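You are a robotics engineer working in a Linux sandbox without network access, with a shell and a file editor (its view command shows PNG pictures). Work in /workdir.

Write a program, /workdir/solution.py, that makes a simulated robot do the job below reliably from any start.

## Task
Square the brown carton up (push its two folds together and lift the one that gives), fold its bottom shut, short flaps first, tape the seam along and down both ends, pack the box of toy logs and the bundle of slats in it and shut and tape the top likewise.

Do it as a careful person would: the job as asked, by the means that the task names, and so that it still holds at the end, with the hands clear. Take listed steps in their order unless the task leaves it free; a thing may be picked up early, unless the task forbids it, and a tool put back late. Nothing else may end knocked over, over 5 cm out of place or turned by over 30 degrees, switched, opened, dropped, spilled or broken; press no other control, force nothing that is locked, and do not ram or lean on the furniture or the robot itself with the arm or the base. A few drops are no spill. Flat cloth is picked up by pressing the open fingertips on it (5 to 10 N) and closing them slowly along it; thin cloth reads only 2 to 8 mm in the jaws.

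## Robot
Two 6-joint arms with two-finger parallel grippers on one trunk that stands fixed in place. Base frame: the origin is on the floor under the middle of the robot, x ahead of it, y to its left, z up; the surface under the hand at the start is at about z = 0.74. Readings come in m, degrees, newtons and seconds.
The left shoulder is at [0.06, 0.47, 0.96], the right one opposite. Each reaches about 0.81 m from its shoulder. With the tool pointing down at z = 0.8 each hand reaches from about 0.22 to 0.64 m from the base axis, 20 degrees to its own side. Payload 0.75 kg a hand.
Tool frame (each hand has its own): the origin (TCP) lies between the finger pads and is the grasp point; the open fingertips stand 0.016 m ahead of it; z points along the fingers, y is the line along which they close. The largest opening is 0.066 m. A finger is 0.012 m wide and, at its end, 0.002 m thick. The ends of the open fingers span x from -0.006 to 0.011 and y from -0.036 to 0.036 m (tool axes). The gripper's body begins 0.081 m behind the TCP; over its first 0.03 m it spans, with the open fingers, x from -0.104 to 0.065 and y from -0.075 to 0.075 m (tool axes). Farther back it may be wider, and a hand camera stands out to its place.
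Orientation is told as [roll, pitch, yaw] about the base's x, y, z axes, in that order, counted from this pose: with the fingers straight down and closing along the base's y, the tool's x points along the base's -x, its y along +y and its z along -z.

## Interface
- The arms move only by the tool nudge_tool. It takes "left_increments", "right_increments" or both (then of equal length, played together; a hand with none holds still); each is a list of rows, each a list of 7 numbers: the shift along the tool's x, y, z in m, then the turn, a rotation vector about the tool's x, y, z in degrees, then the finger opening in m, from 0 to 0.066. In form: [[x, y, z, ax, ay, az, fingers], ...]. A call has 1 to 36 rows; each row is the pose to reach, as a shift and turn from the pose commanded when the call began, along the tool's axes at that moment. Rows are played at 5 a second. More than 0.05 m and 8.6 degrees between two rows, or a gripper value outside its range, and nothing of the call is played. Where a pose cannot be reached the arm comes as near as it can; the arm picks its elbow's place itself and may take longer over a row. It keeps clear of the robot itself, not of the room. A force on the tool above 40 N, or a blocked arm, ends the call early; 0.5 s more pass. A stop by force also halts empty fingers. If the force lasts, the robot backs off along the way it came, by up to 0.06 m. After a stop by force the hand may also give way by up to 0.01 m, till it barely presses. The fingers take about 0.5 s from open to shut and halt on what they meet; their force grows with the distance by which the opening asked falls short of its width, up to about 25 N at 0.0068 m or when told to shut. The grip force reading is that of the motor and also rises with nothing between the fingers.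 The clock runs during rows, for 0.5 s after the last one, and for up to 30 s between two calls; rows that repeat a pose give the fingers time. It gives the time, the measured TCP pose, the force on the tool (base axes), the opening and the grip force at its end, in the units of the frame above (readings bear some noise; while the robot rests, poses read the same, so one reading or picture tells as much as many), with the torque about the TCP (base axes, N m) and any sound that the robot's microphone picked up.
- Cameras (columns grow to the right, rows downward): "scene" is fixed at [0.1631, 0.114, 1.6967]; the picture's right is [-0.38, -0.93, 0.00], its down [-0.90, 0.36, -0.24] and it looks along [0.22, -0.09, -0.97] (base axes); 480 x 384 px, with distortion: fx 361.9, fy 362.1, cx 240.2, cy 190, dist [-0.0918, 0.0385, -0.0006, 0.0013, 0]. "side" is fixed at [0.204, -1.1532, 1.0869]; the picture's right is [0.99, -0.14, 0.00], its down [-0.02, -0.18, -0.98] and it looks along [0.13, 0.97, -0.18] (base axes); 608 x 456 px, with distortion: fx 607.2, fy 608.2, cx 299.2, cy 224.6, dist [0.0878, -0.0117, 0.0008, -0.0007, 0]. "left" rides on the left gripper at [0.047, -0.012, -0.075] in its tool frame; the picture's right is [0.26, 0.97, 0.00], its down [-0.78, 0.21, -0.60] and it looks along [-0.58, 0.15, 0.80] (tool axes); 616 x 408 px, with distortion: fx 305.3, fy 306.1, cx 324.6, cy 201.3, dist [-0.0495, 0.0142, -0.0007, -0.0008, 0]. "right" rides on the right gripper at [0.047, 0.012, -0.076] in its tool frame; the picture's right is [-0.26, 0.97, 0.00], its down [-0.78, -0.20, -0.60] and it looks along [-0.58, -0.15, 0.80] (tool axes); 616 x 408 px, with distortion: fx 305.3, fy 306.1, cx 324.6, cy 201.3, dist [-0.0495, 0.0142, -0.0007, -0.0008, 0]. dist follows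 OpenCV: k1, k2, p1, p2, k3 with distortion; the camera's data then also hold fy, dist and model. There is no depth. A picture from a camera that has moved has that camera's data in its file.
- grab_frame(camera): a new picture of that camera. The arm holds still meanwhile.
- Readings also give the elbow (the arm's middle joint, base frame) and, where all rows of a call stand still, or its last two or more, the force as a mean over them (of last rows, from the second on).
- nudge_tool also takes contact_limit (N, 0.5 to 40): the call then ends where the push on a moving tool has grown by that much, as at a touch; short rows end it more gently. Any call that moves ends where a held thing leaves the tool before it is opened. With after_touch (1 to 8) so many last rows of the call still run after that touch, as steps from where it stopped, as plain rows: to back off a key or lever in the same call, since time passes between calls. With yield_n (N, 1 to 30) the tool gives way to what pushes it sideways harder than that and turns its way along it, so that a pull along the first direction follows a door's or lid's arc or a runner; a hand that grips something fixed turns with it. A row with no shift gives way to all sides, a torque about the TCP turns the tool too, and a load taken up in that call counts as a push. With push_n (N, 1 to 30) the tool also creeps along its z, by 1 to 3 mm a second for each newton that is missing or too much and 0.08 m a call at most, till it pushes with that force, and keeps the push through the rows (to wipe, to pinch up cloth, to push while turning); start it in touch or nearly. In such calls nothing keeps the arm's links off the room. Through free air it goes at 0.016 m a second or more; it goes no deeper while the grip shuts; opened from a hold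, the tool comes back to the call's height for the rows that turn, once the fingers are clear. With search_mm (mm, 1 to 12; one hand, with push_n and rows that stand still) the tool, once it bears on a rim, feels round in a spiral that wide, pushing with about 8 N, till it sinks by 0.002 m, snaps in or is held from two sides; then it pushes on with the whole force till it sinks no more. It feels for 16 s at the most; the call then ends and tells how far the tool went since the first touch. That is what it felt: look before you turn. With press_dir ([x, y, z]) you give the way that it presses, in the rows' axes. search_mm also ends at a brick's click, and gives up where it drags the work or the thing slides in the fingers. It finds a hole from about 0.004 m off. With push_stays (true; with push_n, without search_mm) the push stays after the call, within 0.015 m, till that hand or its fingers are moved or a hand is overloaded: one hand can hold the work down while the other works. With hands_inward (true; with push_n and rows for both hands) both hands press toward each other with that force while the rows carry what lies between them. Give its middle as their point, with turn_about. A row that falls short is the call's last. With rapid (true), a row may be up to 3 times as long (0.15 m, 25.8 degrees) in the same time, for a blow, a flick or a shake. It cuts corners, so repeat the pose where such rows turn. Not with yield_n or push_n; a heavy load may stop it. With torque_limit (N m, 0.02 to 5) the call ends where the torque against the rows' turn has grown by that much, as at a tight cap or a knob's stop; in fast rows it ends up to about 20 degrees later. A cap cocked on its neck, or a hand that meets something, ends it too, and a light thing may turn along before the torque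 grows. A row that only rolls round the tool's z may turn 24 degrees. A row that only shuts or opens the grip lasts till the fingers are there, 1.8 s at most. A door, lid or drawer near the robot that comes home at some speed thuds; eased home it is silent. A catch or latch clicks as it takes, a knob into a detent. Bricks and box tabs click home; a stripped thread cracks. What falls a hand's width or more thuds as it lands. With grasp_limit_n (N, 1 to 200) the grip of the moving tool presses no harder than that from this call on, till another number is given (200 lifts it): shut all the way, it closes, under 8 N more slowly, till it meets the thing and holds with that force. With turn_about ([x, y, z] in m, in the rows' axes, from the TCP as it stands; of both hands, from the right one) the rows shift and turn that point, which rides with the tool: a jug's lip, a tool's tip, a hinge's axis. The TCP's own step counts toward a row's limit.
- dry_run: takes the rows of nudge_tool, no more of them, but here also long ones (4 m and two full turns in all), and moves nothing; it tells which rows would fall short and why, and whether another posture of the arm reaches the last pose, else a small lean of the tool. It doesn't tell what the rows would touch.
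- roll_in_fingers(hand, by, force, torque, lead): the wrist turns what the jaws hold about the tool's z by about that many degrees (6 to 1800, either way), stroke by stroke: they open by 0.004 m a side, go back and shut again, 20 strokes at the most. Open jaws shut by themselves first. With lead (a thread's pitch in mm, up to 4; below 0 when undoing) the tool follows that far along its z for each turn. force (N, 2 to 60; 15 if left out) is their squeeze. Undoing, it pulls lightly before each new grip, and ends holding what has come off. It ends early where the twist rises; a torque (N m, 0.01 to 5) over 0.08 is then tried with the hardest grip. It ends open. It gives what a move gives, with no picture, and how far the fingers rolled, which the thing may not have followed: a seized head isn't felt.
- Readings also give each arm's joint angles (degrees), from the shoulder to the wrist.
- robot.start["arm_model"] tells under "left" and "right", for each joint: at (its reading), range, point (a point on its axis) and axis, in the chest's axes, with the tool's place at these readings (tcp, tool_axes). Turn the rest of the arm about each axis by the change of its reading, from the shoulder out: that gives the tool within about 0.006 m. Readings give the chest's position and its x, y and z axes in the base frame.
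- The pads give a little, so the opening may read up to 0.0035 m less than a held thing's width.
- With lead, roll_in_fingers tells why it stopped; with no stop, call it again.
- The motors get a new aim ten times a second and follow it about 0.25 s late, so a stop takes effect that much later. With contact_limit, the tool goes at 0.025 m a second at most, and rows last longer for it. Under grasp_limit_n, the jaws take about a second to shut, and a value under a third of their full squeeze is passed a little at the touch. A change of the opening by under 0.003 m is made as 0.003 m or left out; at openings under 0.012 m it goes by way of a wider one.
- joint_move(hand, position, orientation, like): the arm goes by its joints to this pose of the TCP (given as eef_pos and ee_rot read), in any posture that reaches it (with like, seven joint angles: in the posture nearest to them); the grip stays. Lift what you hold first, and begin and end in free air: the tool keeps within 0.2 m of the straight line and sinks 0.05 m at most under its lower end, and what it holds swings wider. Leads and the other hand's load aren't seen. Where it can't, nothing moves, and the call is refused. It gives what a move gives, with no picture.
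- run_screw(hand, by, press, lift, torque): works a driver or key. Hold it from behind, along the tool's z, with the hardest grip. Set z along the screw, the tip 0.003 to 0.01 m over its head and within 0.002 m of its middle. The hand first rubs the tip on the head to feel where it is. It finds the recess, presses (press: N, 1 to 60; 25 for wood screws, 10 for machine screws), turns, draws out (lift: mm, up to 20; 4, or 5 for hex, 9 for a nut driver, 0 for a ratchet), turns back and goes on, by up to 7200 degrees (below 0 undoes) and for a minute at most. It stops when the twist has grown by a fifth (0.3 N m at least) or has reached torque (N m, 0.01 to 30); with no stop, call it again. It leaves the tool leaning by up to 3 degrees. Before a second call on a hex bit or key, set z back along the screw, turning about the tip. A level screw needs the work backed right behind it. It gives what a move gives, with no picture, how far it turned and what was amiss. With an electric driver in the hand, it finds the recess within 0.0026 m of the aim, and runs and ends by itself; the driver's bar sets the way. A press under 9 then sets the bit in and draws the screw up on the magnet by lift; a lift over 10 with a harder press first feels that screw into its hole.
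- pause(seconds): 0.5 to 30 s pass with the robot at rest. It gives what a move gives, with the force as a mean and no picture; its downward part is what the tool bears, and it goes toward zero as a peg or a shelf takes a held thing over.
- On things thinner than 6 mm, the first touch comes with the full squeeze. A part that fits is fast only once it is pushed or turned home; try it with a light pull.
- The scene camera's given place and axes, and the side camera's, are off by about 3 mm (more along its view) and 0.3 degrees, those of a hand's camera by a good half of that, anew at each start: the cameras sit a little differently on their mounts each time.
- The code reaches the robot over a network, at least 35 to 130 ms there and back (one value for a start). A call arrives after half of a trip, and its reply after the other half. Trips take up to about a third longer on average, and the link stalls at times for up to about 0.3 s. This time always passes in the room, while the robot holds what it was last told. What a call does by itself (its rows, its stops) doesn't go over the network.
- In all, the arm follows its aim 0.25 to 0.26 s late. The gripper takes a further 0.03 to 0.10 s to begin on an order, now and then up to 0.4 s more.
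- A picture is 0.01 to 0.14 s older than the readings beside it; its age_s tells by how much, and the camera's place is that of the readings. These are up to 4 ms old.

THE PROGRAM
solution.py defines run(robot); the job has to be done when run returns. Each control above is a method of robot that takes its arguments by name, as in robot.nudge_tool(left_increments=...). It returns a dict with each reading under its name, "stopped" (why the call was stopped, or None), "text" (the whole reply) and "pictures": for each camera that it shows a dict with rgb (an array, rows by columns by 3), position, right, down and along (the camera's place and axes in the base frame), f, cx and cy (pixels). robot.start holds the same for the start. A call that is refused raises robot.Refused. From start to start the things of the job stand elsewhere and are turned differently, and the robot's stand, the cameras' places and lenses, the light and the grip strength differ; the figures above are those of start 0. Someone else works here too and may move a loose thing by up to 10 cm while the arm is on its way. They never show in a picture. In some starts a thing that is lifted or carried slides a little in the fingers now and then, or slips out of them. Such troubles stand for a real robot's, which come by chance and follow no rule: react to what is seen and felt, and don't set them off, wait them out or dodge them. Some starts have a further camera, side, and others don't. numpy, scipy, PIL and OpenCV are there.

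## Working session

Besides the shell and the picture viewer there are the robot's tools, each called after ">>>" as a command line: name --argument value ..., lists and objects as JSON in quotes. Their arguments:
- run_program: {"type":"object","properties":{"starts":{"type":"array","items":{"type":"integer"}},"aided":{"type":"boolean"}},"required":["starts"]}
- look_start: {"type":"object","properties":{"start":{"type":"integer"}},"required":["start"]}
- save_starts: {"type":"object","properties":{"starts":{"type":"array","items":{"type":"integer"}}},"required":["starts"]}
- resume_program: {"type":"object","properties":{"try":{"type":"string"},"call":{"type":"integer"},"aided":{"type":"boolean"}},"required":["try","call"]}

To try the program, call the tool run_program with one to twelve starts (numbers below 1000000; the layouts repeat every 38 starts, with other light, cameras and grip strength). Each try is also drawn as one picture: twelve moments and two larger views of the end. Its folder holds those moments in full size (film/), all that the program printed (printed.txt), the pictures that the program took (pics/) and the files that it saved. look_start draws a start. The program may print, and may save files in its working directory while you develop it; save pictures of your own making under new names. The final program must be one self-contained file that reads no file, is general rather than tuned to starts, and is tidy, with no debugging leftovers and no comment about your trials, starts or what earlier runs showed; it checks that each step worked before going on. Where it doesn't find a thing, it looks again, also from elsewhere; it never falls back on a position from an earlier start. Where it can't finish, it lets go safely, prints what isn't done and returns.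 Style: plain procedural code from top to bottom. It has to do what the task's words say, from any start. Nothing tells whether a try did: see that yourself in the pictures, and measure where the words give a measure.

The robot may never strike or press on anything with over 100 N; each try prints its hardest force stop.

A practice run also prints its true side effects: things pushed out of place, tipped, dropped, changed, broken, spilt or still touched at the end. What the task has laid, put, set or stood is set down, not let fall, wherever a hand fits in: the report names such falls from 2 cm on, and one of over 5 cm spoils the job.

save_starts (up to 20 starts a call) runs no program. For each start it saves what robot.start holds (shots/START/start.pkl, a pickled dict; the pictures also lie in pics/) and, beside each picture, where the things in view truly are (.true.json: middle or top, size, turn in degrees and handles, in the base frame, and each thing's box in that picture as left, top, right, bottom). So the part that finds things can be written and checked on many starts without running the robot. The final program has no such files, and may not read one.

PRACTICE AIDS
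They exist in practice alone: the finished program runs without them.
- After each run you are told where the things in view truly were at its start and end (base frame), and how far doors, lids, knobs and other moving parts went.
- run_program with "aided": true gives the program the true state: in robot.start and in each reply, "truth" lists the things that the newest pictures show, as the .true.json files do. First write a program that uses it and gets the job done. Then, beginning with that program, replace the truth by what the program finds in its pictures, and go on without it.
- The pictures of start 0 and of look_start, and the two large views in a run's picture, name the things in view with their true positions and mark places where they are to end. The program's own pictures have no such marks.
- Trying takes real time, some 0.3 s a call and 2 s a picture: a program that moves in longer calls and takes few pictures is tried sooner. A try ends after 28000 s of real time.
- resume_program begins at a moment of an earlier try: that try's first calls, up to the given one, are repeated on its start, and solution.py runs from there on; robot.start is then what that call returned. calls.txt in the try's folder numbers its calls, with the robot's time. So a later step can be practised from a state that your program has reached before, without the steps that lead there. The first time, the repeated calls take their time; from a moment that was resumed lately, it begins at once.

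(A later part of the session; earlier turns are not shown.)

```bash
cd /workdir && sed -n 420,800p solution.py
```

```text
    return cv2.remap(image, project(view, points).astype(np.float32), None, cv2.INTER_LINEAR)


def leaflet_features(view):
    """Features of the print, found in a frontal view: their rays in the camera's axes, and their descriptors."""
    def on_leaflet(cells):
        return LEAFLET_GUESS + (cells - [400, 300]) * [0.001, -0.001] @ LEAFLET_AXES[:, :2].T
    grey = cv2.cvtColor(view["rgb"], cv2.COLOR_RGB2GRAY)
    frontal = rectify(view, grey, on_leaflet(np.dstack(np.meshgrid(np.arange(800), np.arange(600)))))
    keys, descriptors = cv2.SIFT_create(contrastThreshold=0.03).detectAndCompute(frontal, None)
    cells = np.array([key.pt for key in keys]).reshape(-1, 2)
    rays = (on_leaflet(cells) - view["place"][0]) @ view["place"][1]
    return cells, rays / rays[:, 2:], descriptors


def shared_features(a, b):
    """The rays of the features that two views have in common, or None."""
    if min(len(a[0]), len(b[0])) < 20:
        return None
    pairs = np.array([(m.queryIdx, m.trainIdx) for m, n in cv2.BFMatcher().knnMatch(a[2], b[2], k=2)
                      if m.distance < 0.75 * n.distance])
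    if len(pairs) < 20:
        return None
    good = cv2.findHomography(a[0][pairs[:, 0]], b[0][pairs[:, 1]], cv2.RANSAC, 2.0)[1].ravel() > 0
    return (a[1][pairs[good, 0]], b[1][pairs[good, 1]]) if good.sum() >= 20 else None


def fit_errors(views):
    """Finds the joints' offsets and the cameras' mounting errors that make all views of the leaflet agree."""
    features = [leaflet_features(view) for view in views]
    shared = {(i, j): shared_features(features[i], features[j]) for i in range(len(views)) for j in range(i)}
    shared = {pair: rays for pair, rays in shared.items() if rays}
    if not shared:
        return False

    def unpack(x):
        e = x * ERROR_SPREAD
        normal = unit(LEAFLET_AXES @ [e[31], e[32], 1])
        return (dict(left=e[:6], right=e[12:18]), dict(left=e[6:12], right=e[18:24], scene=e[24:30]),
                (normal, normal @ LEAFLET_GUESS + e[30]))

    def misfits(x):
        offset, mount, (normal, distance) = unpack(x)
        places = [camera_place(view, offset.get(view["camera"]), mount[view["camera"]]) for view in views]
        out = []
        for pair, rays in shared.items():
            spots, blur = [], 0
            for k, ray in zip(pair, rays):
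                ray = ray @ places[k][1].T
                depth = ((distance - normal @ places[k][0]) / (ray @ normal))[:, None]
                spots.append(places[k][0] + depth * ray)
                blur = blur + (depth / views[k]["lens"][0, 0]) ** 2
            out.append(((spots[0] - spots[1]) @ LEAFLET_AXES[:, :2] / np.sqrt(blur)).ravel())
        return np.concatenate(out)

    x = np.zeros(len(ERROR_SPREAD))
    for tolerance in (100, 30, 10, 3, 1, 0.5, 0.5, 0.5):
        misfit = misfits(x)
        slopes = np.array([misfits(x + step) - misfit for step in np.eye(len(x)) * 1e-4]).T / 1e-4
        weighted = slopes.T / (1 + (misfit / tolerance) ** 2) / (4 * tolerance) ** 2
        x -= np.linalg.solve(weighted @ slopes + np.eye(len(x)), weighted @ misfit + x)
    offset, S["mount"], (normal, distance) = unpack(x)
    for h in HANDS:
        set_offsets(h, offset[h])
    spots = []
    for (k, _), (rays, _) in shared.items():
        position, axes = camera_place(views[k], offset.get(views[k]["camera"]), S["mount"][views[k]["camera"]])
        rays = rays @ axes.T
        spots += list(position + rays * ((distance - normal @ position) / (rays @ normal))[:, None])
    across = unit(np.cross(UP, normal))
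    axes = np.array([across, np.cross(normal, across), normal]).T
    middle = axes @ np.percentile(spots @ axes, [0.5, 99.5], axis=0).mean(axis=0)
    S["things"]["leaflet"] = [(middle - 0.05 * normal, axes, np.array([0.44, 0.33, 0.1]))]
    used = [views[k]["camera"] for k in set(np.ravel(list(shared)))]
    return min(map(used.count, HANDS)) >= 3 and np.median(np.abs(misfit)) < 0.6


def calibrate():
    """Looks at the leaflet from several postures to learn how far the readings are off."""
    views = []
    for h in HANDS:
        move(**{h: (np.array([0.36, -0.42 * SIDE[h], 1.12]), aim(0, 80))}, step=0.04, swing=8)
    for nod in (0, 6):
        views.append(look("scene"))
        for h in HANDS:
            for q in LEAFLET_VIEWS:
                if swing_to(h, np.add(q, [0, 0, 0, 0, nod, 0.0])):
                    views.append(look(h))
            jump(h, LOOKOUTS[0][h])
        if fit_errors(views):
            return
    raise Unfinished("the cameras don't show the leaflet well enough to calibrate the arms")


def survey(lookout=LOOKOUTS[0]):
    """Pictures from all cameras, with the hands clear of the work."""
    for h in HANDS:
        if gap(S["cmd"][h], lookout[h])[0] > 0.002:
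            jump(h, lookout[h])
        if gap(S["cmd"][h], S["at"][h])[0] > 0.005:
            swing_to(h, S["goal"][h])
    S["views"] = S["views"] or [look(camera) for camera in CAMERAS]
    return S["views"]


# ---- Finding things ----

TABLE = 0.74
TABLE_CELLS = np.dstack([*np.meshgrid(np.linspace(0.15, 0.8, 131), np.linspace(-0.62, 0.38, 201), indexing="ij"),
                         np.full((131, 201), TABLE)])
MATERIALS = ("card", "red", "green", "paper")
LOGS, SLATS, GUN = "box of toy logs", "bundle of slats", "tape gun"
SIZES = {LOGS: (0.125, 0.052, 0.042), SLATS: (0.15, 0.032, 0.03)}
# How high the upper creases are, in mm, with the carton standing on its open top flaps and on its shut bottom.
INVERTED, UPRIGHT = 162, 92
FLAP_ANGLES = ((0, 0, 0), (-16, -16, 0), (0, 0, 55), (16, 16, 87), (50, 50, 87), (90, 90, 90))
Carton = namedtuple("Carton", "point heading wall flaps parts")


def ramp(x, low, high):
    return np.clip((x - low) / (high - low), 0, 1)


def tints(rgb):
    """How warm, how green and how bright each pixel is."""
    smooth = cv2.GaussianBlur(rgb.astype(np.float32), (0, 0), 0.6)
    r, g, b = np.moveaxis(np.log(smooth + 4), -1, 0)
    return r - b, g - (r + b) / 2, smooth.max(axis=-1)


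def note_casts(views):
    """Learns from the blue table how each camera tinges its pictures."""
    for view in views:
        warm, green, bright = (rectify(view, image, TABLE_CELLS[34:80, 20:160]) for image in tints(view["rgb"]))
        plain = (bright > 0.35 * np.percentile(bright, 95)) & (np.abs(green) < 0.12)
        plain &= warm < np.percentile(warm[plain], 20) + 0.1
        S["cast"][view["camera"]] = np.median(warm[plain]), np.median(green[plain])


def materials(view):
    """How much each pixel looks like the table and like each of the materials, from 0 to 1."""
    if "materials" not in view:
        warm, green, bright = tints(view["rgb"])
        warm, green = warm - S["cast"][view["camera"]][0], green - S["cast"][view["camera"]][1]
        view["materials"] = dict(table=ramp(warm, 0.28, 0.1) * ramp(np.abs(green), 0.16, 0.08) * ramp(bright, 25, 45),
                                 card=ramp(warm, 0.4, 0.62) * ramp(green, -0.1, -0.02) * ramp(bright, 18, 30),
                                 paper=ramp(warm, 0.15, 0.3) * ramp(green, -0.1, -0.02) * ramp(bright, 50, 80),
                                 red=ramp(warm, 0.35, 0.6) * ramp(green, -0.06, -0.16) * ramp(bright, 14, 24),
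                                 green=ramp(warm, 0.6, 0.4) * ramp(green, 0.12, 0.24) * ramp(bright, 14, 24))
        for corners in view["robot"]:
            cv2.fillConvexPoly(view["materials"]["table"], cv2.convexHull(project(view, corners).astype(np.int32)), 0)
    return view["materials"]


def evidence(view, material):
    """How much each pixel speaks for or against a part of that material covering it; the rarer red counts for more."""
    if material not in view:
        shares = materials(view)
        others = sum(shares[name] for name in MATERIALS[:3] if name != material)
        votes = 1.15 * shares[material] - 0.85 * shares["table"] - 0.35 * np.minimum(others, 1) - 0.15
        view[material] = votes * (2.5 if material == "red" else 1)
    return view[material]


def block(xs, ys, zs):
    return np.array([(x, y, z) for x in xs for y in ys for z in zs]) / 1000


def drum(x, y, radius, zs):
    return np.array([(x, y, z) + radius * level(angle) for angle in range(0, 360, 18) for z in zs]) / 1000


def placed(parts, point, axes):
    return [(material, point + corners @ axes.T) for material, corners in parts]


def on_table(parts, x, y, heading):
    return placed(parts, np.array([x, y, TABLE]), turn(UP, heading))


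# A thing is a list of convex parts (material, corners), given in its own axes.
GUN_PARTS = [("red", block((-61, 66), (-12, 10), (-17, 17))), ("card", drum(132, 24, 55, (-24, 24))),
             ("red", drum(132, 24, 37, (23, 25))),
             ("card", np.array([(x, y, z) for x, y in ((180, 51), (240, -29)) for z in (-24, 24)]) / 1000)]
PARTS = {LOGS: [("green", block((-62.5, 62.5), (-26, 26), (0, 42)))],
         SLATS: [(material, block(xs, (-16, 16), (0, 30)))
                 for material, xs in (("red", (-75, -25)), ("paper", (-25, 25)), ("red", (25, 75)))],
         GUN: placed(GUN_PARTS, UP * 0.029, np.eye(3))}
# The boxes (middle, turn, size) that the hands stay clear of.
BOUNDS = {**{name: [((0, 0, 0), 0, size)] for name, size in SIZES.items()},
          GUN: [((0.01, 0, -0.005), 0, (0.142, 0.024, 0.048)), ((0.164, -0.015, 0), 0, (0.168, 0.066, 0.058)),
                *(((0.132, 0.024, 0), by, (0.106, 0.044, 0.052)) for by in range(0, 180, 45))]}


def tube_parts(wall):
    """The carton on its side, its short walls risen to that angle."""
    cos, sin, _ = level(wall)
    half, lean, height = 105 + 3 * sin, 140 * cos, 8 + 138 * sin
    ring = [(half, 2), (half - lean, height), (-half - lean, height), (-half, 2)]
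    return [("card", np.array([(x, y, z) for x, z in (ring[k - 1], ring[k]) for y in (-115.5, 115.5)]) / 1000)
            for k in range(4)]


def carton_parts(top, wall, front, back, ends):
    """The carton on end, its walls that high, its upper flaps turned in by these angles."""
    short = 73 * level(wall)
    ring = [108 * X + short, -108 * X + short, -108 * X - short, 108 * X - short]
    parts = [np.array(ring) + 4 * UP] if top == UPRIGHT else []
    for a, b, angle in zip(ring, ring[1:] + ring[:1], (front, ends, back, ends)):
        flap = 71 * (level(angle)[0] * UP + level(angle)[1] * unit(np.cross(UP, b - a)))
        parts += [np.array([a, b, a + top * UP, b + top * UP]), np.array([a, b, a + flap, b + flap]) + top * UP]
    return [("card", corners / 1000) for corners in parts]


def silhouette(view, parts):
    """The materials that the parts would show, numbered from 1, in a window of the picture; and that window."""
    pixels = [project(view, corners) for _, corners in parts]
    size = np.array(view["rgb"].shape[1::-1])
    low = np.clip(np.concatenate(pixels).min(axis=0) - 12, 0, size - 1).astype(int)
    high = np.clip(np.concatenate(pixels).max(axis=0) + 12, low + 1, size).astype(int)
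    picture = np.zeros((high - low)[::-1], np.uint8)
    for k in np.argsort([-np.linalg.norm(corners.mean(axis=0) - view["place"][0]) for _, corners in parts]):
        hull = cv2.convexHull(((pixels[k] - low) * 16).astype(np.int32))
        cv2.fillConvexPoly(picture, hull, 1 + MATERIALS.index(parts[k][0]), shift=4)
    return picture, np.s_[low[1]:high[1], low[0]:high[0]]


def search(views, parts, headings, near=None):
    """The few places on the table (x, y, heading), near a point if one is given, where all of the parts get most votes."""
    rng, planes, probes, best = np.random.default_rng(0), {}, [], []
    for material, corners in parts:
        points = rng.dirichlet(np.full(len(corners), 2 / len(corners)), 60 // len(parts)) @ corners
        probes.append([(point[:2], (material, round(point[2] / 0.02) * 0.02)) for point in points])
    for material, z in {key for part in probes for _, key in part}:
        planes[material, z] = sum(rectify(view, evidence(view, material), TABLE_CELLS + UP * z) for view in views)
    too_far = near is not None and np.linalg.norm(TABLE_CELLS - near, axis=-1) > 0.125
    for heading in headings:
        to_cells = turn(UP, heading)[:2, :2] / 0.005
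        votes = [np.mean([np.roll(planes[key], -np.round(to_cells @ xy).astype(int), (0, 1)) for xy, key in part], axis=0)
                 for part in probes]
        votes = np.mean(votes, axis=0) + np.min(votes, axis=0) - 100 * too_far
        best.append((votes.max(), *TABLE_CELLS.reshape(-1, 3)[votes.argmax(), :2], heading))
    return [row[1:] for row in sorted(best, reverse=True)[:5]]


def match(views, parts):
    """How much the pictures speak for the parts being there."""
    total = 0
    for view in views:
        picture, window = silhouette(view, parts)
        total += sum(evidence(view, material)[window][picture == 1 + MATERIALS.index(material)].sum() for material in dict(parts))
    return total


def fit(views, build, starts, steps, spread):
    """The values for which the parts that build makes of them match the pictures best, sought from the best starts."""
    def cost(x, start):
        return 20 * np.sum((x * steps / spread) ** 2) - match(views, build(*(start + x * steps)))
    results, steps = [], np.array(steps, float)
    for start in sorted(np.array(starts, float), key=lambda start: cost(0, start))[:3]:
        x = np.zeros(len(start))
        for size in (1, -0.4):
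            simplex = x + np.vstack([0 * x, size * np.eye(len(x))])
            x = minimize(cost, x, (start,), "Nelder-Mead", options=dict(initial_simplex=simplex, xatol=0.04, fatol=20)).x
        results.append((cost(x, start), start + x * steps))
    return min(results, key=lambda result: result[0])[1]


def borne_out(views, parts):
    """Whether one camera at least shows the parts in their colours, with no bare table on them and no more of them beside."""
    rows = []
    for view in views:
        picture, window = silhouette(view, parts)
        shares = {name: share[window] for name, share in materials(view).items()}
        own = min(shares[name][picture == 1 + MATERIALS.index(name)].sum() / (np.sum(picture == 1 + MATERIALS.index(name)) + 20)
                  for name in dict(parts))
        rim = (cv2.dilate(picture, np.ones((15, 15))) > 0) & (cv2.dilate(picture, np.ones((7, 7))) == 0)
        rows.append([(picture > 0).sum(), own, shares["table"][picture > 0].sum(), rim.sum(), shares[parts[0][0]][rim].sum()])
    area, own, bare, rim, beside = np.transpose(rows)
    return own.max() > 0.6 and bare.sum() < 0.1 * area.sum() and beside.sum() < 0.2 * rim.sum()


def locate(views, parts, headings, last=None):
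    """Where on the table (x, y, heading) a thing of known shape is most likely to be, near its last place if that is given."""
    starts = search(views, parts, headings, last and last[0]) + ([(*last[0][:2], last[1])] if last else [])
    return fit(views, lambda *place: on_table(parts, *place), starts, [0.008, 0.008, 5], np.inf)


def find_thing(views, name):
    """The middle of one of the goods or of the gun's handle and its heading, or None."""
    for last in [S["places"][name], None] if name in S["places"] else [None]:
        x, y, heading = locate(views, PARTS[name], range(-90, 270 if name == GUN else 90, 10), last)
        if borne_out(views, on_table(PARTS[name], x, y, heading)):
            return np.array([x, y, TABLE + (0.029 if name == GUN else SIZES[name][2] / 2)]), heading


def find_carton(views, top=None):
    """The carton as it lies on its side or, given the height of its walls, as it stands; or None."""
    def parts(*form):
        return carton_parts(top, *form) if top else tube_parts(*form)

    def build(x, y, heading, *form):
        return on_table(parts(*form), x, y, heading)
    forms = [(88, *angles) for angles in FLAP_ANGLES] if top else [(2,), (30,), (60,), (85,)]
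    steps, spread = ([0.01, 0.01, 5, 6, 8, 8, 8], [1, 1, 360, 6, 4, 4, 4]) if top else ([0.01, 0.01, 5, 8], [1, 1, 360, 20])
    headings = range(40, 220 if top else 141, 10)
    values = fit(views, build, [(*place, *form) for form in forms for place in search(views, parts(*form), headings)], steps, spread)
    if top:
        values = fit(views, build, [(*values[:3], *form) for form in forms], steps, spread)
    if borne_out(views, build(*values)):
        return Carton(np.array([*values[:2], TABLE]), values[2], values[3], values[4:], parts(*values[3:]))


def find_lying(views, box):
    """The carton if it lies on a long wall rather than stands on end, else None."""
    shapes = [[("card", block((-110, 110), (-half, half), (0, height)))] for half, height in ((82, 149), (75, 163))]
    places = [locate(views, parts, [box[1]], box) for parts in shapes]
    lying, standing = (match(views, on_table(parts, *place)) for parts, place in zip(shapes, places))
    if lying > standing - 600:
        return Carton(np.array([*places[0][:2], TABLE]), places[0][2], 90, None, shapes[0])


def seek(what, find, *args):
    """Looks for a thing from the usual posture and, if need be, from others."""
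    for lookout in LOOKOUTS:
        found = find(survey(lookout), *args)
        if found is not None:
            return found
    raise Unfinished(f"the {what} isn't to be seen as it should be")


def seek_carton(top=None):
    S["carton"] = seek("carton", find_carton, top)
    return S["carton"]


def note_thing(name, found):
    """Keeps the place of a thing and boxes round it, for the hands to stay clear of."""
    point, axes = found[0], turn(UP, found[1])
    S["places"][name] = found
    S["things"][name] = [(point + axes @ middle, axes @ turn(UP, by), np.array(size)) for middle, by, size in BOUNDS[name]]
    return found


def table_front(views):
    """Where the table begins, ahead of the robot."""
    blue = np.median([rectify(view, materials(view)["table"], TABLE_CELLS[:50, 20:160]) for view in views], axis=0).mean(axis=1)
    rise = np.convolve(np.pad(blue, 4, "edge"), np.repeat([1, 0, -1], [4, 1, 4]), "valid")
    return TABLE_CELLS[rise.argmax(), 0, 0]


def seen_inside(views, box, name):
    """Whether the colour of one of the goods shows through the mouth of the carton."""
    material, areas = PARTS[name][0][0], []
    mouth = on_table([(material, block((-92, 92), (-58, 58), (UPRIGHT + 60,)))], *box[0][:2], box[1])
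    for view in views:
        picture, window = silhouette(view, mouth)
        pixel = np.linalg.norm(view["place"][0] - box[0] - UP * 0.05) / view["lens"][0, 0]
        areas.append(materials(view)[material][window][picture > 0].sum() * pixel ** 2)
    return max(areas) > 0.025 ** 2


def looks_shut(view, lid):
    """Whether the long flaps meet, so that the dark inside doesn't show between them."""
    points = np.array([[spot(lid, along, across, 2) for across in range(-56, 57, 4)] for along in range(-28, 29, 7)])
    bright = np.median(rectify(view, tints(view["rgb"])[2], points), axis=0)
    return np.sort(bright[6:-6])[2] > 0.8 * np.percentile([*bright[:6], *bright[-6:]], 30)


def tape_contrast(view, lid, places):
    """How much warmer the line of the seam looks than the card beside it, at these (along, height) places."""
    points = np.array([[spot(lid, along, across, height) for across in (-44, -38, -32, -14, -7, 0, 7, 14, 32, 38, 44)]
                       for along, height in places])
    near, middle, far = (np.median(part, axis=1) for part in np.split(rectify(view, tints(view["rgb"])[0], points), [3, 8], axis=1))
    return np.median([middle - near, middle - far, 0 * middle], axis=0)


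def taped_share(views, lid):
    """Along how much of the seam one of the pictures shows tape."""
    seam = [(along, 2) for along in range(-99, 100, 9)]
    return np.mean(np.abs([tape_contrast(view, lid, seam) for view in views]).max(axis=0) > 0.15)
```

```bash
cd /workdir && sed -n 800,1160p solution.py
```

```text
    return np.mean(np.abs([tape_contrast(view, lid, seam) for view in views]).max(axis=0) > 0.15)


# ---- The job ----

TIP_FRONT, TIP_END, TIP_BACK = (np.array([x, 0, 0.016]) for x in (-0.003, 0.0045, 0.008))
# The gun's axes: from the middle of its handle, x towards its head, y towards the roll, z up as it lies on the table.
ROLLER = np.array([0.2325, -0.0345, 0])
GUN_WIDTH = 0.022
GUN_MIDDLE = np.array([0.094, 0.018, 0])
GUN_GRIP = (np.array([0.036, 0, -0.011]), aim(0, 55, 180))
GUN_HANGING = (GUN_GRIP[0], turn(Y, -13.5) @ GUN_GRIP[1])
GUN_UPRIGHT = np.array([[0, 0, 1.0], [0, 1, 0], [-1, 0, 0]])
GUN_ALOFT = (0, -8, 85, 0, 70)
# Holds on the carton's ends, as (spin, dip and skew of the right hand, roll of the left).
QUARTER_TURN = ((42, 30, 0, 45), (132, -40, 0, 45))
FOLD_DEPTH = {INVERTED: 12, UPRIGHT: 4}
SLIDING_HOLD = {INVERTED: (TABLE + 0.112, 45), UPRIGHT: (TABLE + 0.068, -40)}
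FOOT_SLIDE = ([20, 75], [0, 45])
# Where both arms can work on the carton, for a table that begins near the robot and for one farther off.
TAPING_PLACES = ((np.array([0.362, -0.15, TABLE]), 135), (np.array([0.395, -0.158, TABLE]), 131))
PACKING_PLACES = ((np.array([0.367, -0.09, TABLE]), 116), (np.array([0.4, -0.08, TABLE]), 114))


def spot(box, along, across=0, height=0):
    """A point given in mm to the left of, behind and above the reference point of a carton (point, heading)."""
    return box[0] + (level(box[1]) * along + level(box[1] - 90) * across + UP * height) / 1000


def inward(h, box):
    return box[1] + 90 - 90 * SIDE[h]


def from_end(h, box, along, across, height, opening=66, dip=45, part=TIP_BACK):
    """A hand that comes from its own end of the carton, its fingertips that many mm from the middle."""
    return at(spot(box, -SIDE[h] * along, across, height), aim(inward(h, box), dip), part, opening / 1000)


def raised(box, z):
    return np.array([box[0][0], box[0][1], z]), box[1]


def partway(a, b, t):
    return a[0] + (b[0] - a[0]) * t, a[1] + (b[1] - a[1]) * t


def apart(a, b, distance, angle):
    return np.linalg.norm((a[0] - b[0])[:2]) > distance or abs(wrap(a[1] - b[1], 180)) > angle


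def get_ready(path):
    """Takes both hands to the start of their paths and makes sure that the carton is still where it was."""
    for h in HANDS:
        jump(h, *path(h))
    box = S["carton"]
    *point, heading = locate([look(camera) for camera in CAMERAS], box.parts, box[1] + np.arange(-30, 31, 10), box)
    S["alarms"] += 1
    if apart((np.array([*point, TABLE]), heading), box, 0.015 * S["alarms"], 7 * S["alarms"]):
        raise Unfinished("the carton has been moved")
    S["alarms"] = 0


def folding_pose(h, flat, wall, squeeze=0, press=0, gap=0):
    """Where a hand has its fold when the short walls have risen to the given angle.

    The left hand backs its fold near the table. The right fingertips sit in the notch of theirs and press along the
    wall, which keeps the carton's foot from sliding."""
    cos, sin, _ = level(wall)
    slide = np.interp(wall, *FOOT_SLIDE)
    if h == "left":
        dip = np.interp(wall, [10, 60, 90], [72, 66, 52])
        along, height = 103 + 4 * sin - slide, np.interp(wall, [10, 60, 90], [4, 6, 36])
    else:
        dip = np.interp(wall, [2, 20, 90, 138], [78, 70, 70, 80])
        along, height = 103 + 140 * cos + 3 * sin + slide, 140 * sin + np.interp(wall, [12, 45], [4, 2])
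    inwards = SIDE[h] * level(flat[1])
    return (*from_end(h, flat, along + gap, 0, height, 55, dip, TIP_FRONT),
            squeeze * inwards + (h == "right") * press * (cos * inwards - sin * UP))


def squaring_path(h, flat, start=2):
    walls = [wall for wall in (20, 60, 90, 138)[:4 - (h == "left")] if wall > start]
    path = [folding_pose(h, flat, start, gap=13), *(folding_pose(h, flat, wall) for wall in walls)]
    return [shifted(path[0], UP * 0.1), *path]


def can_square(flat, spare):
    """Whether both arms get through squaring up and standing up a carton that lies there."""
    if min(clearance(hand_points(squaring_path(h, flat))) for h in HANDS) < 0.002 * spare:
        return False
    standing = standing_paths((spot(flat, -52), flat[1] + 2))
    return all(reaches(h, path, 1 + spare) for h in HANDS for path in (squaring_path(h, flat), standing[h]))


def better_place(flat):
    """The nearest free place where the flat carton can be worked on, with room to spare if there is any."""
    middle, shifts = spot(flat, -70), np.arange(-0.12, 0.121, 0.015)
    places = [(middle + [dx, dy, 0] + 0.07 * level(heading), heading) for dx in shifts for dy in shifts for heading in (flat[1], 78, 92, 104)]
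    places.sort(key=lambda place: np.linalg.norm(spot(place, -70) - middle) + 0.001 * abs(place[1] - flat[1]))
    outline = block(range(-245, 106, 25), range(-115, 116, 23), [5])
    for spare in (5 + S["misses"], 3, 1.5, 0):
        for goal in places:
            if goal[0][0] > S["work"][0][0] and clearance(goal[0] + outline @ turn(UP, goal[1]).T) > 0 and can_square(goal, spare):
                return goal
    raise Unfinished("there is no room to square the carton up")


def dragging_path(h, flat, goal, heading, dip):
    rows = ((0, 120, 0), (0, 30, 0), *((t, 12, 6) for t in (0, 0.25, 0.5, 0.75, 1)), (1, 120, 0))
    return [pressing(at(spot(partway(flat, goal, t), -70 - SIDE[h] * 100, 0, height), aim(SIDE[h] * heading, dip), TIP_END, 0.0), newtons)
            for t, height, newtons in rows]


def drag_flat(flat, goal):
    """Draws the flat carton over the table with a fingertip of each hand."""
    paths = {h: first_reachable(h, (dragging_path(h, flat, goal, *slant) for slant in ((68, 66), (58, 52), (45, 78))), 2) for h in HANDS}
    get_ready(paths.get)
    both(lambda h: paths[h][1], step=0.02)
    both(lambda h: paths[h][2:-1], step=0.007)
    both(lambda h: paths[h][-1], step=0.02)


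def feel_table(flat):
    """How much higher than assumed each hand finds the table, beside its fold."""
    found = {}
    for height in np.arange(0.007, -0.01, -0.002):
        before = {h: where(h, TIP_BACK)[2] - TABLE for h in HANDS if h not in found}
        poses = {h: folding_pose(h, flat, 2, gap=13) for h in before}
        move(**{h: shifted(pose, UP * (TABLE + height - (pose[0] + pose[1] @ TIP_BACK)[2])) for h, pose in poses.items()})
        now = {h: where(h, TIP_BACK)[2] - TABLE for h in before}
        found.update({h: z for h, z in now.items() if z > max(height + 0.0022, before[h] - 0.0009)})
        if len(found) == 2:
            break
    if len(found) < 2 or max(found.values()) > 0.006:
        raise Unfinished("the fingertips don't find the table beside the folds")
    return found


def open_tube(tube):
    """Pushes the two folds together, lifts the right one and bends the creases over until they stay square."""
    def fold(*states):
        both(lambda h: [shifted(folding_pose(h, flat, *state), UP * rise[h]) for state in states], step=0.005)
        return np.linalg.norm(where("left", TIP_FRONT) - where("right", TIP_FRONT))
    start = 2 if tube.wall < 12 else tube.wall
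    flat, rise = (spot(tube, np.interp(start, *FOOT_SLIDE)), tube[1]), dict(left=0, right=0)
    get_ready(lambda h: squaring_path(h, flat, start))
    both(lambda h: shifted(folding_pose(h, flat, start, gap=13), UP * (0.012 - 0.005 * (h == "right"))), step=0.02)
    if start < 12:
        # Only a push level with the creases opens them; each new attempt pushes at a slightly different height.
        S["misses"] += 1
        rise = feel_table(flat)
        rise["right"] += (0.001, -0.0015, -0.003, 0, -0.0045)[S["misses"] % 5]
        fold((2, 0, 0, 13), (2, 0, 0, 6))
        span = fold((2, 0, 0, -3), (2, 12))
        if span < 0.3415:
            raise Unfinished("a fingertip has ridden over its fold")
        for squeeze in (14, 18):
            given = span - fold((20, squeeze))
            if given > 0.015:
                raise Unfinished("a fingertip has slid off its fold")
            if given > 0.0028:
                break
        else:
            fold((2, 10), (2, 0, 0, 13))
            raise Unfinished("the folds of the carton don't give")
    else:
        fold((start, 0, 0, 13), (start,), (start, 12 if start < 20 else 4))
    fold(*(state for state in ((20, 15), (30, 10), (45, 5, 4), (60, 3, 8), (75, 2, 12), (90, 2, 12)) if state[0] > start))
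    move(left=from_end("left", flat, 145, 0, 170, 66, 45), step=0.02)
    move(right=[folding_pose("right", flat, wall, 0, 12) for wall in (100, 110, 120, 130, 138)], step=0.005)
    move(right=[shifted(folding_pose("right", flat, wall, gap=gap), UP * 0.004)
                for wall, gap in ((138, 0), (125, 4), (110, 8), (90, 12), (75, 15))], step=0.008)
    move(right=shifted(folding_pose("right", flat, 75, gap=30), UP * 0.06), step=0.02)


def clamp_pose(h, box, hold, gap, newtons):
    """The shut left hand is a pivot on its end wall; the open right hand is spun about the carton's long axis."""
    spin, dip, skew, roll = hold
    push = SIDE[h] * newtons * level(box[1])
    if h == "left":
        axes = aim(min(box[1] - 180, -80), np.interp(box[0][2] - TABLE, [0.06, 0.11], [38, 30]), roll)
        return (*at(spot(box, 112 + gap), axes, TIP_END, 0.0), push)
    axes = turn(level(box[1]), spin) @ aim(box[1] - skew, dip)
    return (*at(spot(box, -109 - gap - 5.5 * abs(np.sin(np.radians(dip)))), axes, TIP_END, OPEN), push)


def carrying_paths(start, goal, clamps, lift, swerve=0, squeeze=13):
    """For each hand: down beside the carton, onto its end wall, up, round and down to the goal, and away."""
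    def pose(h, t, gap, newtons=0, height=None):
        point, heading = partway(start, goal, t)
        box = raised((point, heading + swerve * np.sin(np.pi * t)), height or point[2])
        return clamp_pose(h, box, np.dot([1 - t, t], clamps), gap, newtons)
    return {h: [shifted(pose(h, 0, 25), UP * 0.14), pose(h, 0, 25), pose(h, 0, 1), pose(h, 0, -2, squeeze),
                *(pose(h, t, -2, squeeze, lift) for t in np.linspace(0, 1, 13)),
                pose(h, 1, -2, squeeze), pose(h, 1, 1), pose(h, 1, 25), shifted(pose(h, 1, 25), UP * (TABLE + 0.255 - goal[0][2]))]
            for h in HANDS}


def carry(paths):
    """Clamps the carton between its end walls, takes it along the paths and sets it down."""
    get_ready(paths.get)
    both(lambda h: paths[h][1], step=0.02)
    both(lambda h: paths[h][2:4], step=0.005)
    both(lambda h: paths[h][4:-4], step=0.012, swing=5)
    both(lambda h: paths[h][-4:-1], step=0.006)
    both(lambda h: paths[h][-1], step=0.025)


def standing_paths(tube):
    point, heading = S["work"]
    goal = (spot((point + X * 0.012, heading), 0, 15, 114), heading - 3)
    return carrying_paths(raised(tube, TABLE + 0.089), goal, QUARTER_TURN, TABLE + 0.18, -5)


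def square_up():
    """Opens the flat carton into a square tube and stands that on end, bottom up."""
    if find_carton(survey(), INVERTED):
        return True
    tube = seek_carton()
    for name in PARTS:
        note_thing(name, seek(name, find_thing, name))
    if tube.wall > 70:
        return carry(standing_paths((spot(tube, -75 / np.tan(np.radians(tube.wall))), tube[1])))
    goal = tube if tube.wall > 12 or can_square(tube, 2 + S["misses"]) else better_place(tube)
    if apart(goal, tube, 0.01, 3):
        drag_flat(tube, goal)
    else:
        open_tube(tube)


def turn_over():
    """Turns the carton onto its taped bottom."""
    box = seek_carton(INVERTED)
    goal, lying = raised(S["packing"], TABLE + 0.054), find_lying(survey(), box)
    if lying:
        S["carton"] = lying
        return carry(carrying_paths((spot(lying, 0, -30, 74), lying[1]), goal, QUARTER_TURN[::-1], TABLE + 0.18))
    if taped_share(survey(), raised(box, TABLE + INVERTED / 1000)) < 0.5:
        return bool(seek_carton(UPRIGHT))
    skew = np.clip(0.7 * (box.wall - 90), -10, 3)
    paths = carrying_paths(raised(box, TABLE + 0.111), goal, ((181, -40, skew, -45), (1, 40, skew, 60)), TABLE + 0.195, -6)
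    if apart(box, S["work"], 0.04, 15) or not all(reaches(h, paths[h]) for h in HANDS):
        return slide(box, partway(S["work"], S["packing"], 0.2), INVERTED)
    carry(paths)


def slide(box, goal, top):
    """Pushes the standing carton over the table between both hands, which also sets its walls square."""
    height, roll, shear = *SLIDING_HOLD[top], 90 - box.wall
    for dip, skew in ((42, 0), (52, 0), (52, -15), (52, 15), (62, -25), (62, 25)):
        clamps = (0, dip, shear + skew, roll), (0, 42, -0.3 * shear, roll)
        paths = carrying_paths(raised(box, height), raised(goal, height), clamps, height, squeeze=6 + 0.25 * abs(shear))
        if all(reaches(h, paths[h]) for h in HANDS):
            return carry(paths)
    raise Unfinished("the hands can't reach the ends of the carton")


def astride(h, lid, finger, along, across, height, roll, opening, newtons=0, dip=45):
    """A hand astride the long flap on its left, placed by its inner (-1) or outer (1) fingertip."""
    part = np.array([0.008 if finger < 0 else 0.002, finger * opening / 2000, 0.016])
    point = spot(lid, -SIDE[h] * along, -SIDE[h] * across, height)
    return pressing(at(point, aim(inward(h, lid), dip, roll), part, opening / 1000), newtons)


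def folding_path(h, lid):
    return [from_end(h, lid, 140, 0, 105, 56, 56), from_end(h, lid, 135, 0, 50, 56), astride(h, lid, -1, 135, 34, 50, 0, 66),
            astride(h, lid, -1, 89, 32, -10, 90, 66), astride(h, lid, 1, 62, 34, 2, 90, 66, 14, 74),
            astride(h, lid, 1, 160, 32, 100, 90, 66, 0, 60)]


def fold_short_flaps(lid, depth):
    """Pushes each short flap in with two fingertips, which also keeps the carton square."""
    def path(*rows):
        return lambda h: [pressing(from_end(h, lid, along, 0, z, 56), newtons) for along, z, newtons in rows]
    get_ready(lambda h: folding_path(h, lid))
    both(path((135, 50, 0)), step=0.02)
    both(path((107, 50, 0), (87, 42, 0), (77, 24, 1), (77, 5, 4), (82, -depth, 7)), step=0.006)
    both(path((82, 10, 0), (100, 35, 0), (135, 50, 0)), step=0.012)


def fold_long_flaps(lid, depth):
    """One finger of each hand keeps a short flap down while the other rolls a long flap over it."""
    def path(finger, *rows):
        return lambda h: [astride(h, lid, finger, *row) for row in rows]
    both(path(-1, (135, 34, 50, 0, 66), (100, 34, 40, 0, 66), (86, 32, 24, 15, 66)), step=0.015)
    both(path(-1, (86, 32, 7, 25, 66, 2), (89, 32, 2 - depth, 30, 66, 10), (89, 32, 2 - depth, 40, 66, 20)), step=0.006)
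    both(path(-1, (89, 32, 4 - depth, 55, 66, 22), (89, 32, 5 - depth, 65, 66, 22), (89, 32, 6 - depth, 75, 62, 22),
              (89, 32, 6 - depth, 90, 52, 22)), step=0.003, swing=3)
    for h in HANDS[::-1]:
        move(**{h: path(-1, (89, 32, -6, 90, 52, 4), (91, 32, -1, 90, 52, 2))(h)
                + path(1, (54, 33, 29, 90, 54, 4, 56), (57, 34, 28, 90, 60, 6, 65), (62, 35, 24, 90, 66, 6, 72))(h)}, step=0.003, swing=3)
        if gap(S["cmd"][h], S["at"][h])[0] > 0.018:
            raise Unfinished("a finger has caught on a short flap")
        move(**{h: astride(h, lid, 1, 62, 34, 2, 90, 66, 14, 74)}, step=0.005)
    move(left=[astride("left", lid, 1, 62, 36, 45, 90, 66, 0, 74), astride("left", lid, 1, 70, 36, 75, 90, 66, 0, 65),
               from_end("left", lid, 70, 12, 75, dip=50), from_end("left", lid, 60, 12, 50, dip=50)], step=0.015)
    move(left=[from_end("left", lid, 58, 10, 25, dip=50), pressing(from_end("left", lid, 58, 3, 2, dip=50), 14)], step=0.006)
    move(right=[astride("right", lid, 1, 62, 34, 30, 90, 66, 0, 74), astride("right", lid, 1, 160, 32, 100, 90, 66, 0, 60)], step=0.015)


def hold_flaps(lid):
    """Presses long flaps that have sprung up down again, with a finger of the left hand on each."""
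    path = [from_end("left", lid, along, 0, z, dip=50) for along, z in ((90, 130), (60, 60), (58, 25), (58, 2))]
    get_ready({"left": path, "right": [LOOKOUTS[0]["right"]]}.get)
    move(left=path[1], step=0.015)
    move(left=[path[2], pressing(path[3], 14)], step=0.006)


def gun_pose(lid, along, height, lean, steer=0, yaw=0, across=0):
    """The tool pose for the gun's roller at that place over the seam, its handle leaning ahead by lean degrees."""
    grip, axes = S["gun"]
    gun = turn(UP, lid[1] + 90 + yaw) @ turn(Y, -steer) @ turn(X, lean) @ GUN_UPRIGHT
    return spot(lid, along, across, height) + gun @ (grip - ROLLER), gun @ axes


def handle_pose(gun, grip):
    return gun[0] + turn(UP, gun[1]) @ grip[0], turn(UP, gun[1]) @ grip[1]


def gun_path(gun, grip, tilts=(0,)):
    """Down to the gun's handle; the hand comes in turned, since its wrist must not straighten on the way."""
    options = []
    for twist, tilt, lead in product(range(-12, 13, 4), tilts, (-20, 20)):
        hold, above = (handle_pose((gun[0], gun[1] + twist + by), (grip[0], turn(Y, tilt) @ grip[1])) for by in (0, lead))
        path = [shifted(above, UP * 0.18), shifted(hold, UP * 0.04), hold]
        q = posture("right", path, 4)
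        if q is not None and clearance(hand_points(path), GUN) > 0:
            bend = (follow("right", q, path)[:, 4] - S["offset"]["right"][4]) * np.sign(q[4])
            options.append(((abs(twist) + abs(tilt)) / 3 - min(bend.min(), 10), path))
    if not options:
        raise Unfinished("the right hand can't reach the tape gun's place")
    return min(options, key=lambda option: option[0])[1]


def roll_aloft(*poses):
    """Gets to the first pose by way of a posture in which the wrist is free to roll with the gun in hand."""
    q = posture("right", poses)
    if q is None:
        raise Unfinished("the right hand can't take the tape gun along its way")
    if np.abs(q - S["goal"]["right"])[3:].max() > 90:
        glide("right", np.array([*GUN_ALOFT, S["goal"]["right"][5]]))
        glide("right", np.array([*GUN_ALOFT, q[5]]))
    jump("right", *poses)


def holds(h, width):
    return abs(S["width"][h] - width) < 0.005


def take_gun():
    """Picks the tape gun up by its handle; after a miss or a slip it looks again."""
    gun = S["places"][GUN]
    for _ in range(5):
        path = gun_path(gun, GUN_GRIP, (0, -7))
        move(right=(None, None, OPEN))
        roll_aloft(*path)
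        gun, expected = find_thing([look("right"), look("scene")], GUN), gun
        if gun is None:
            break
        if apart(gun, expected, 0.02, 10):
            continue
```

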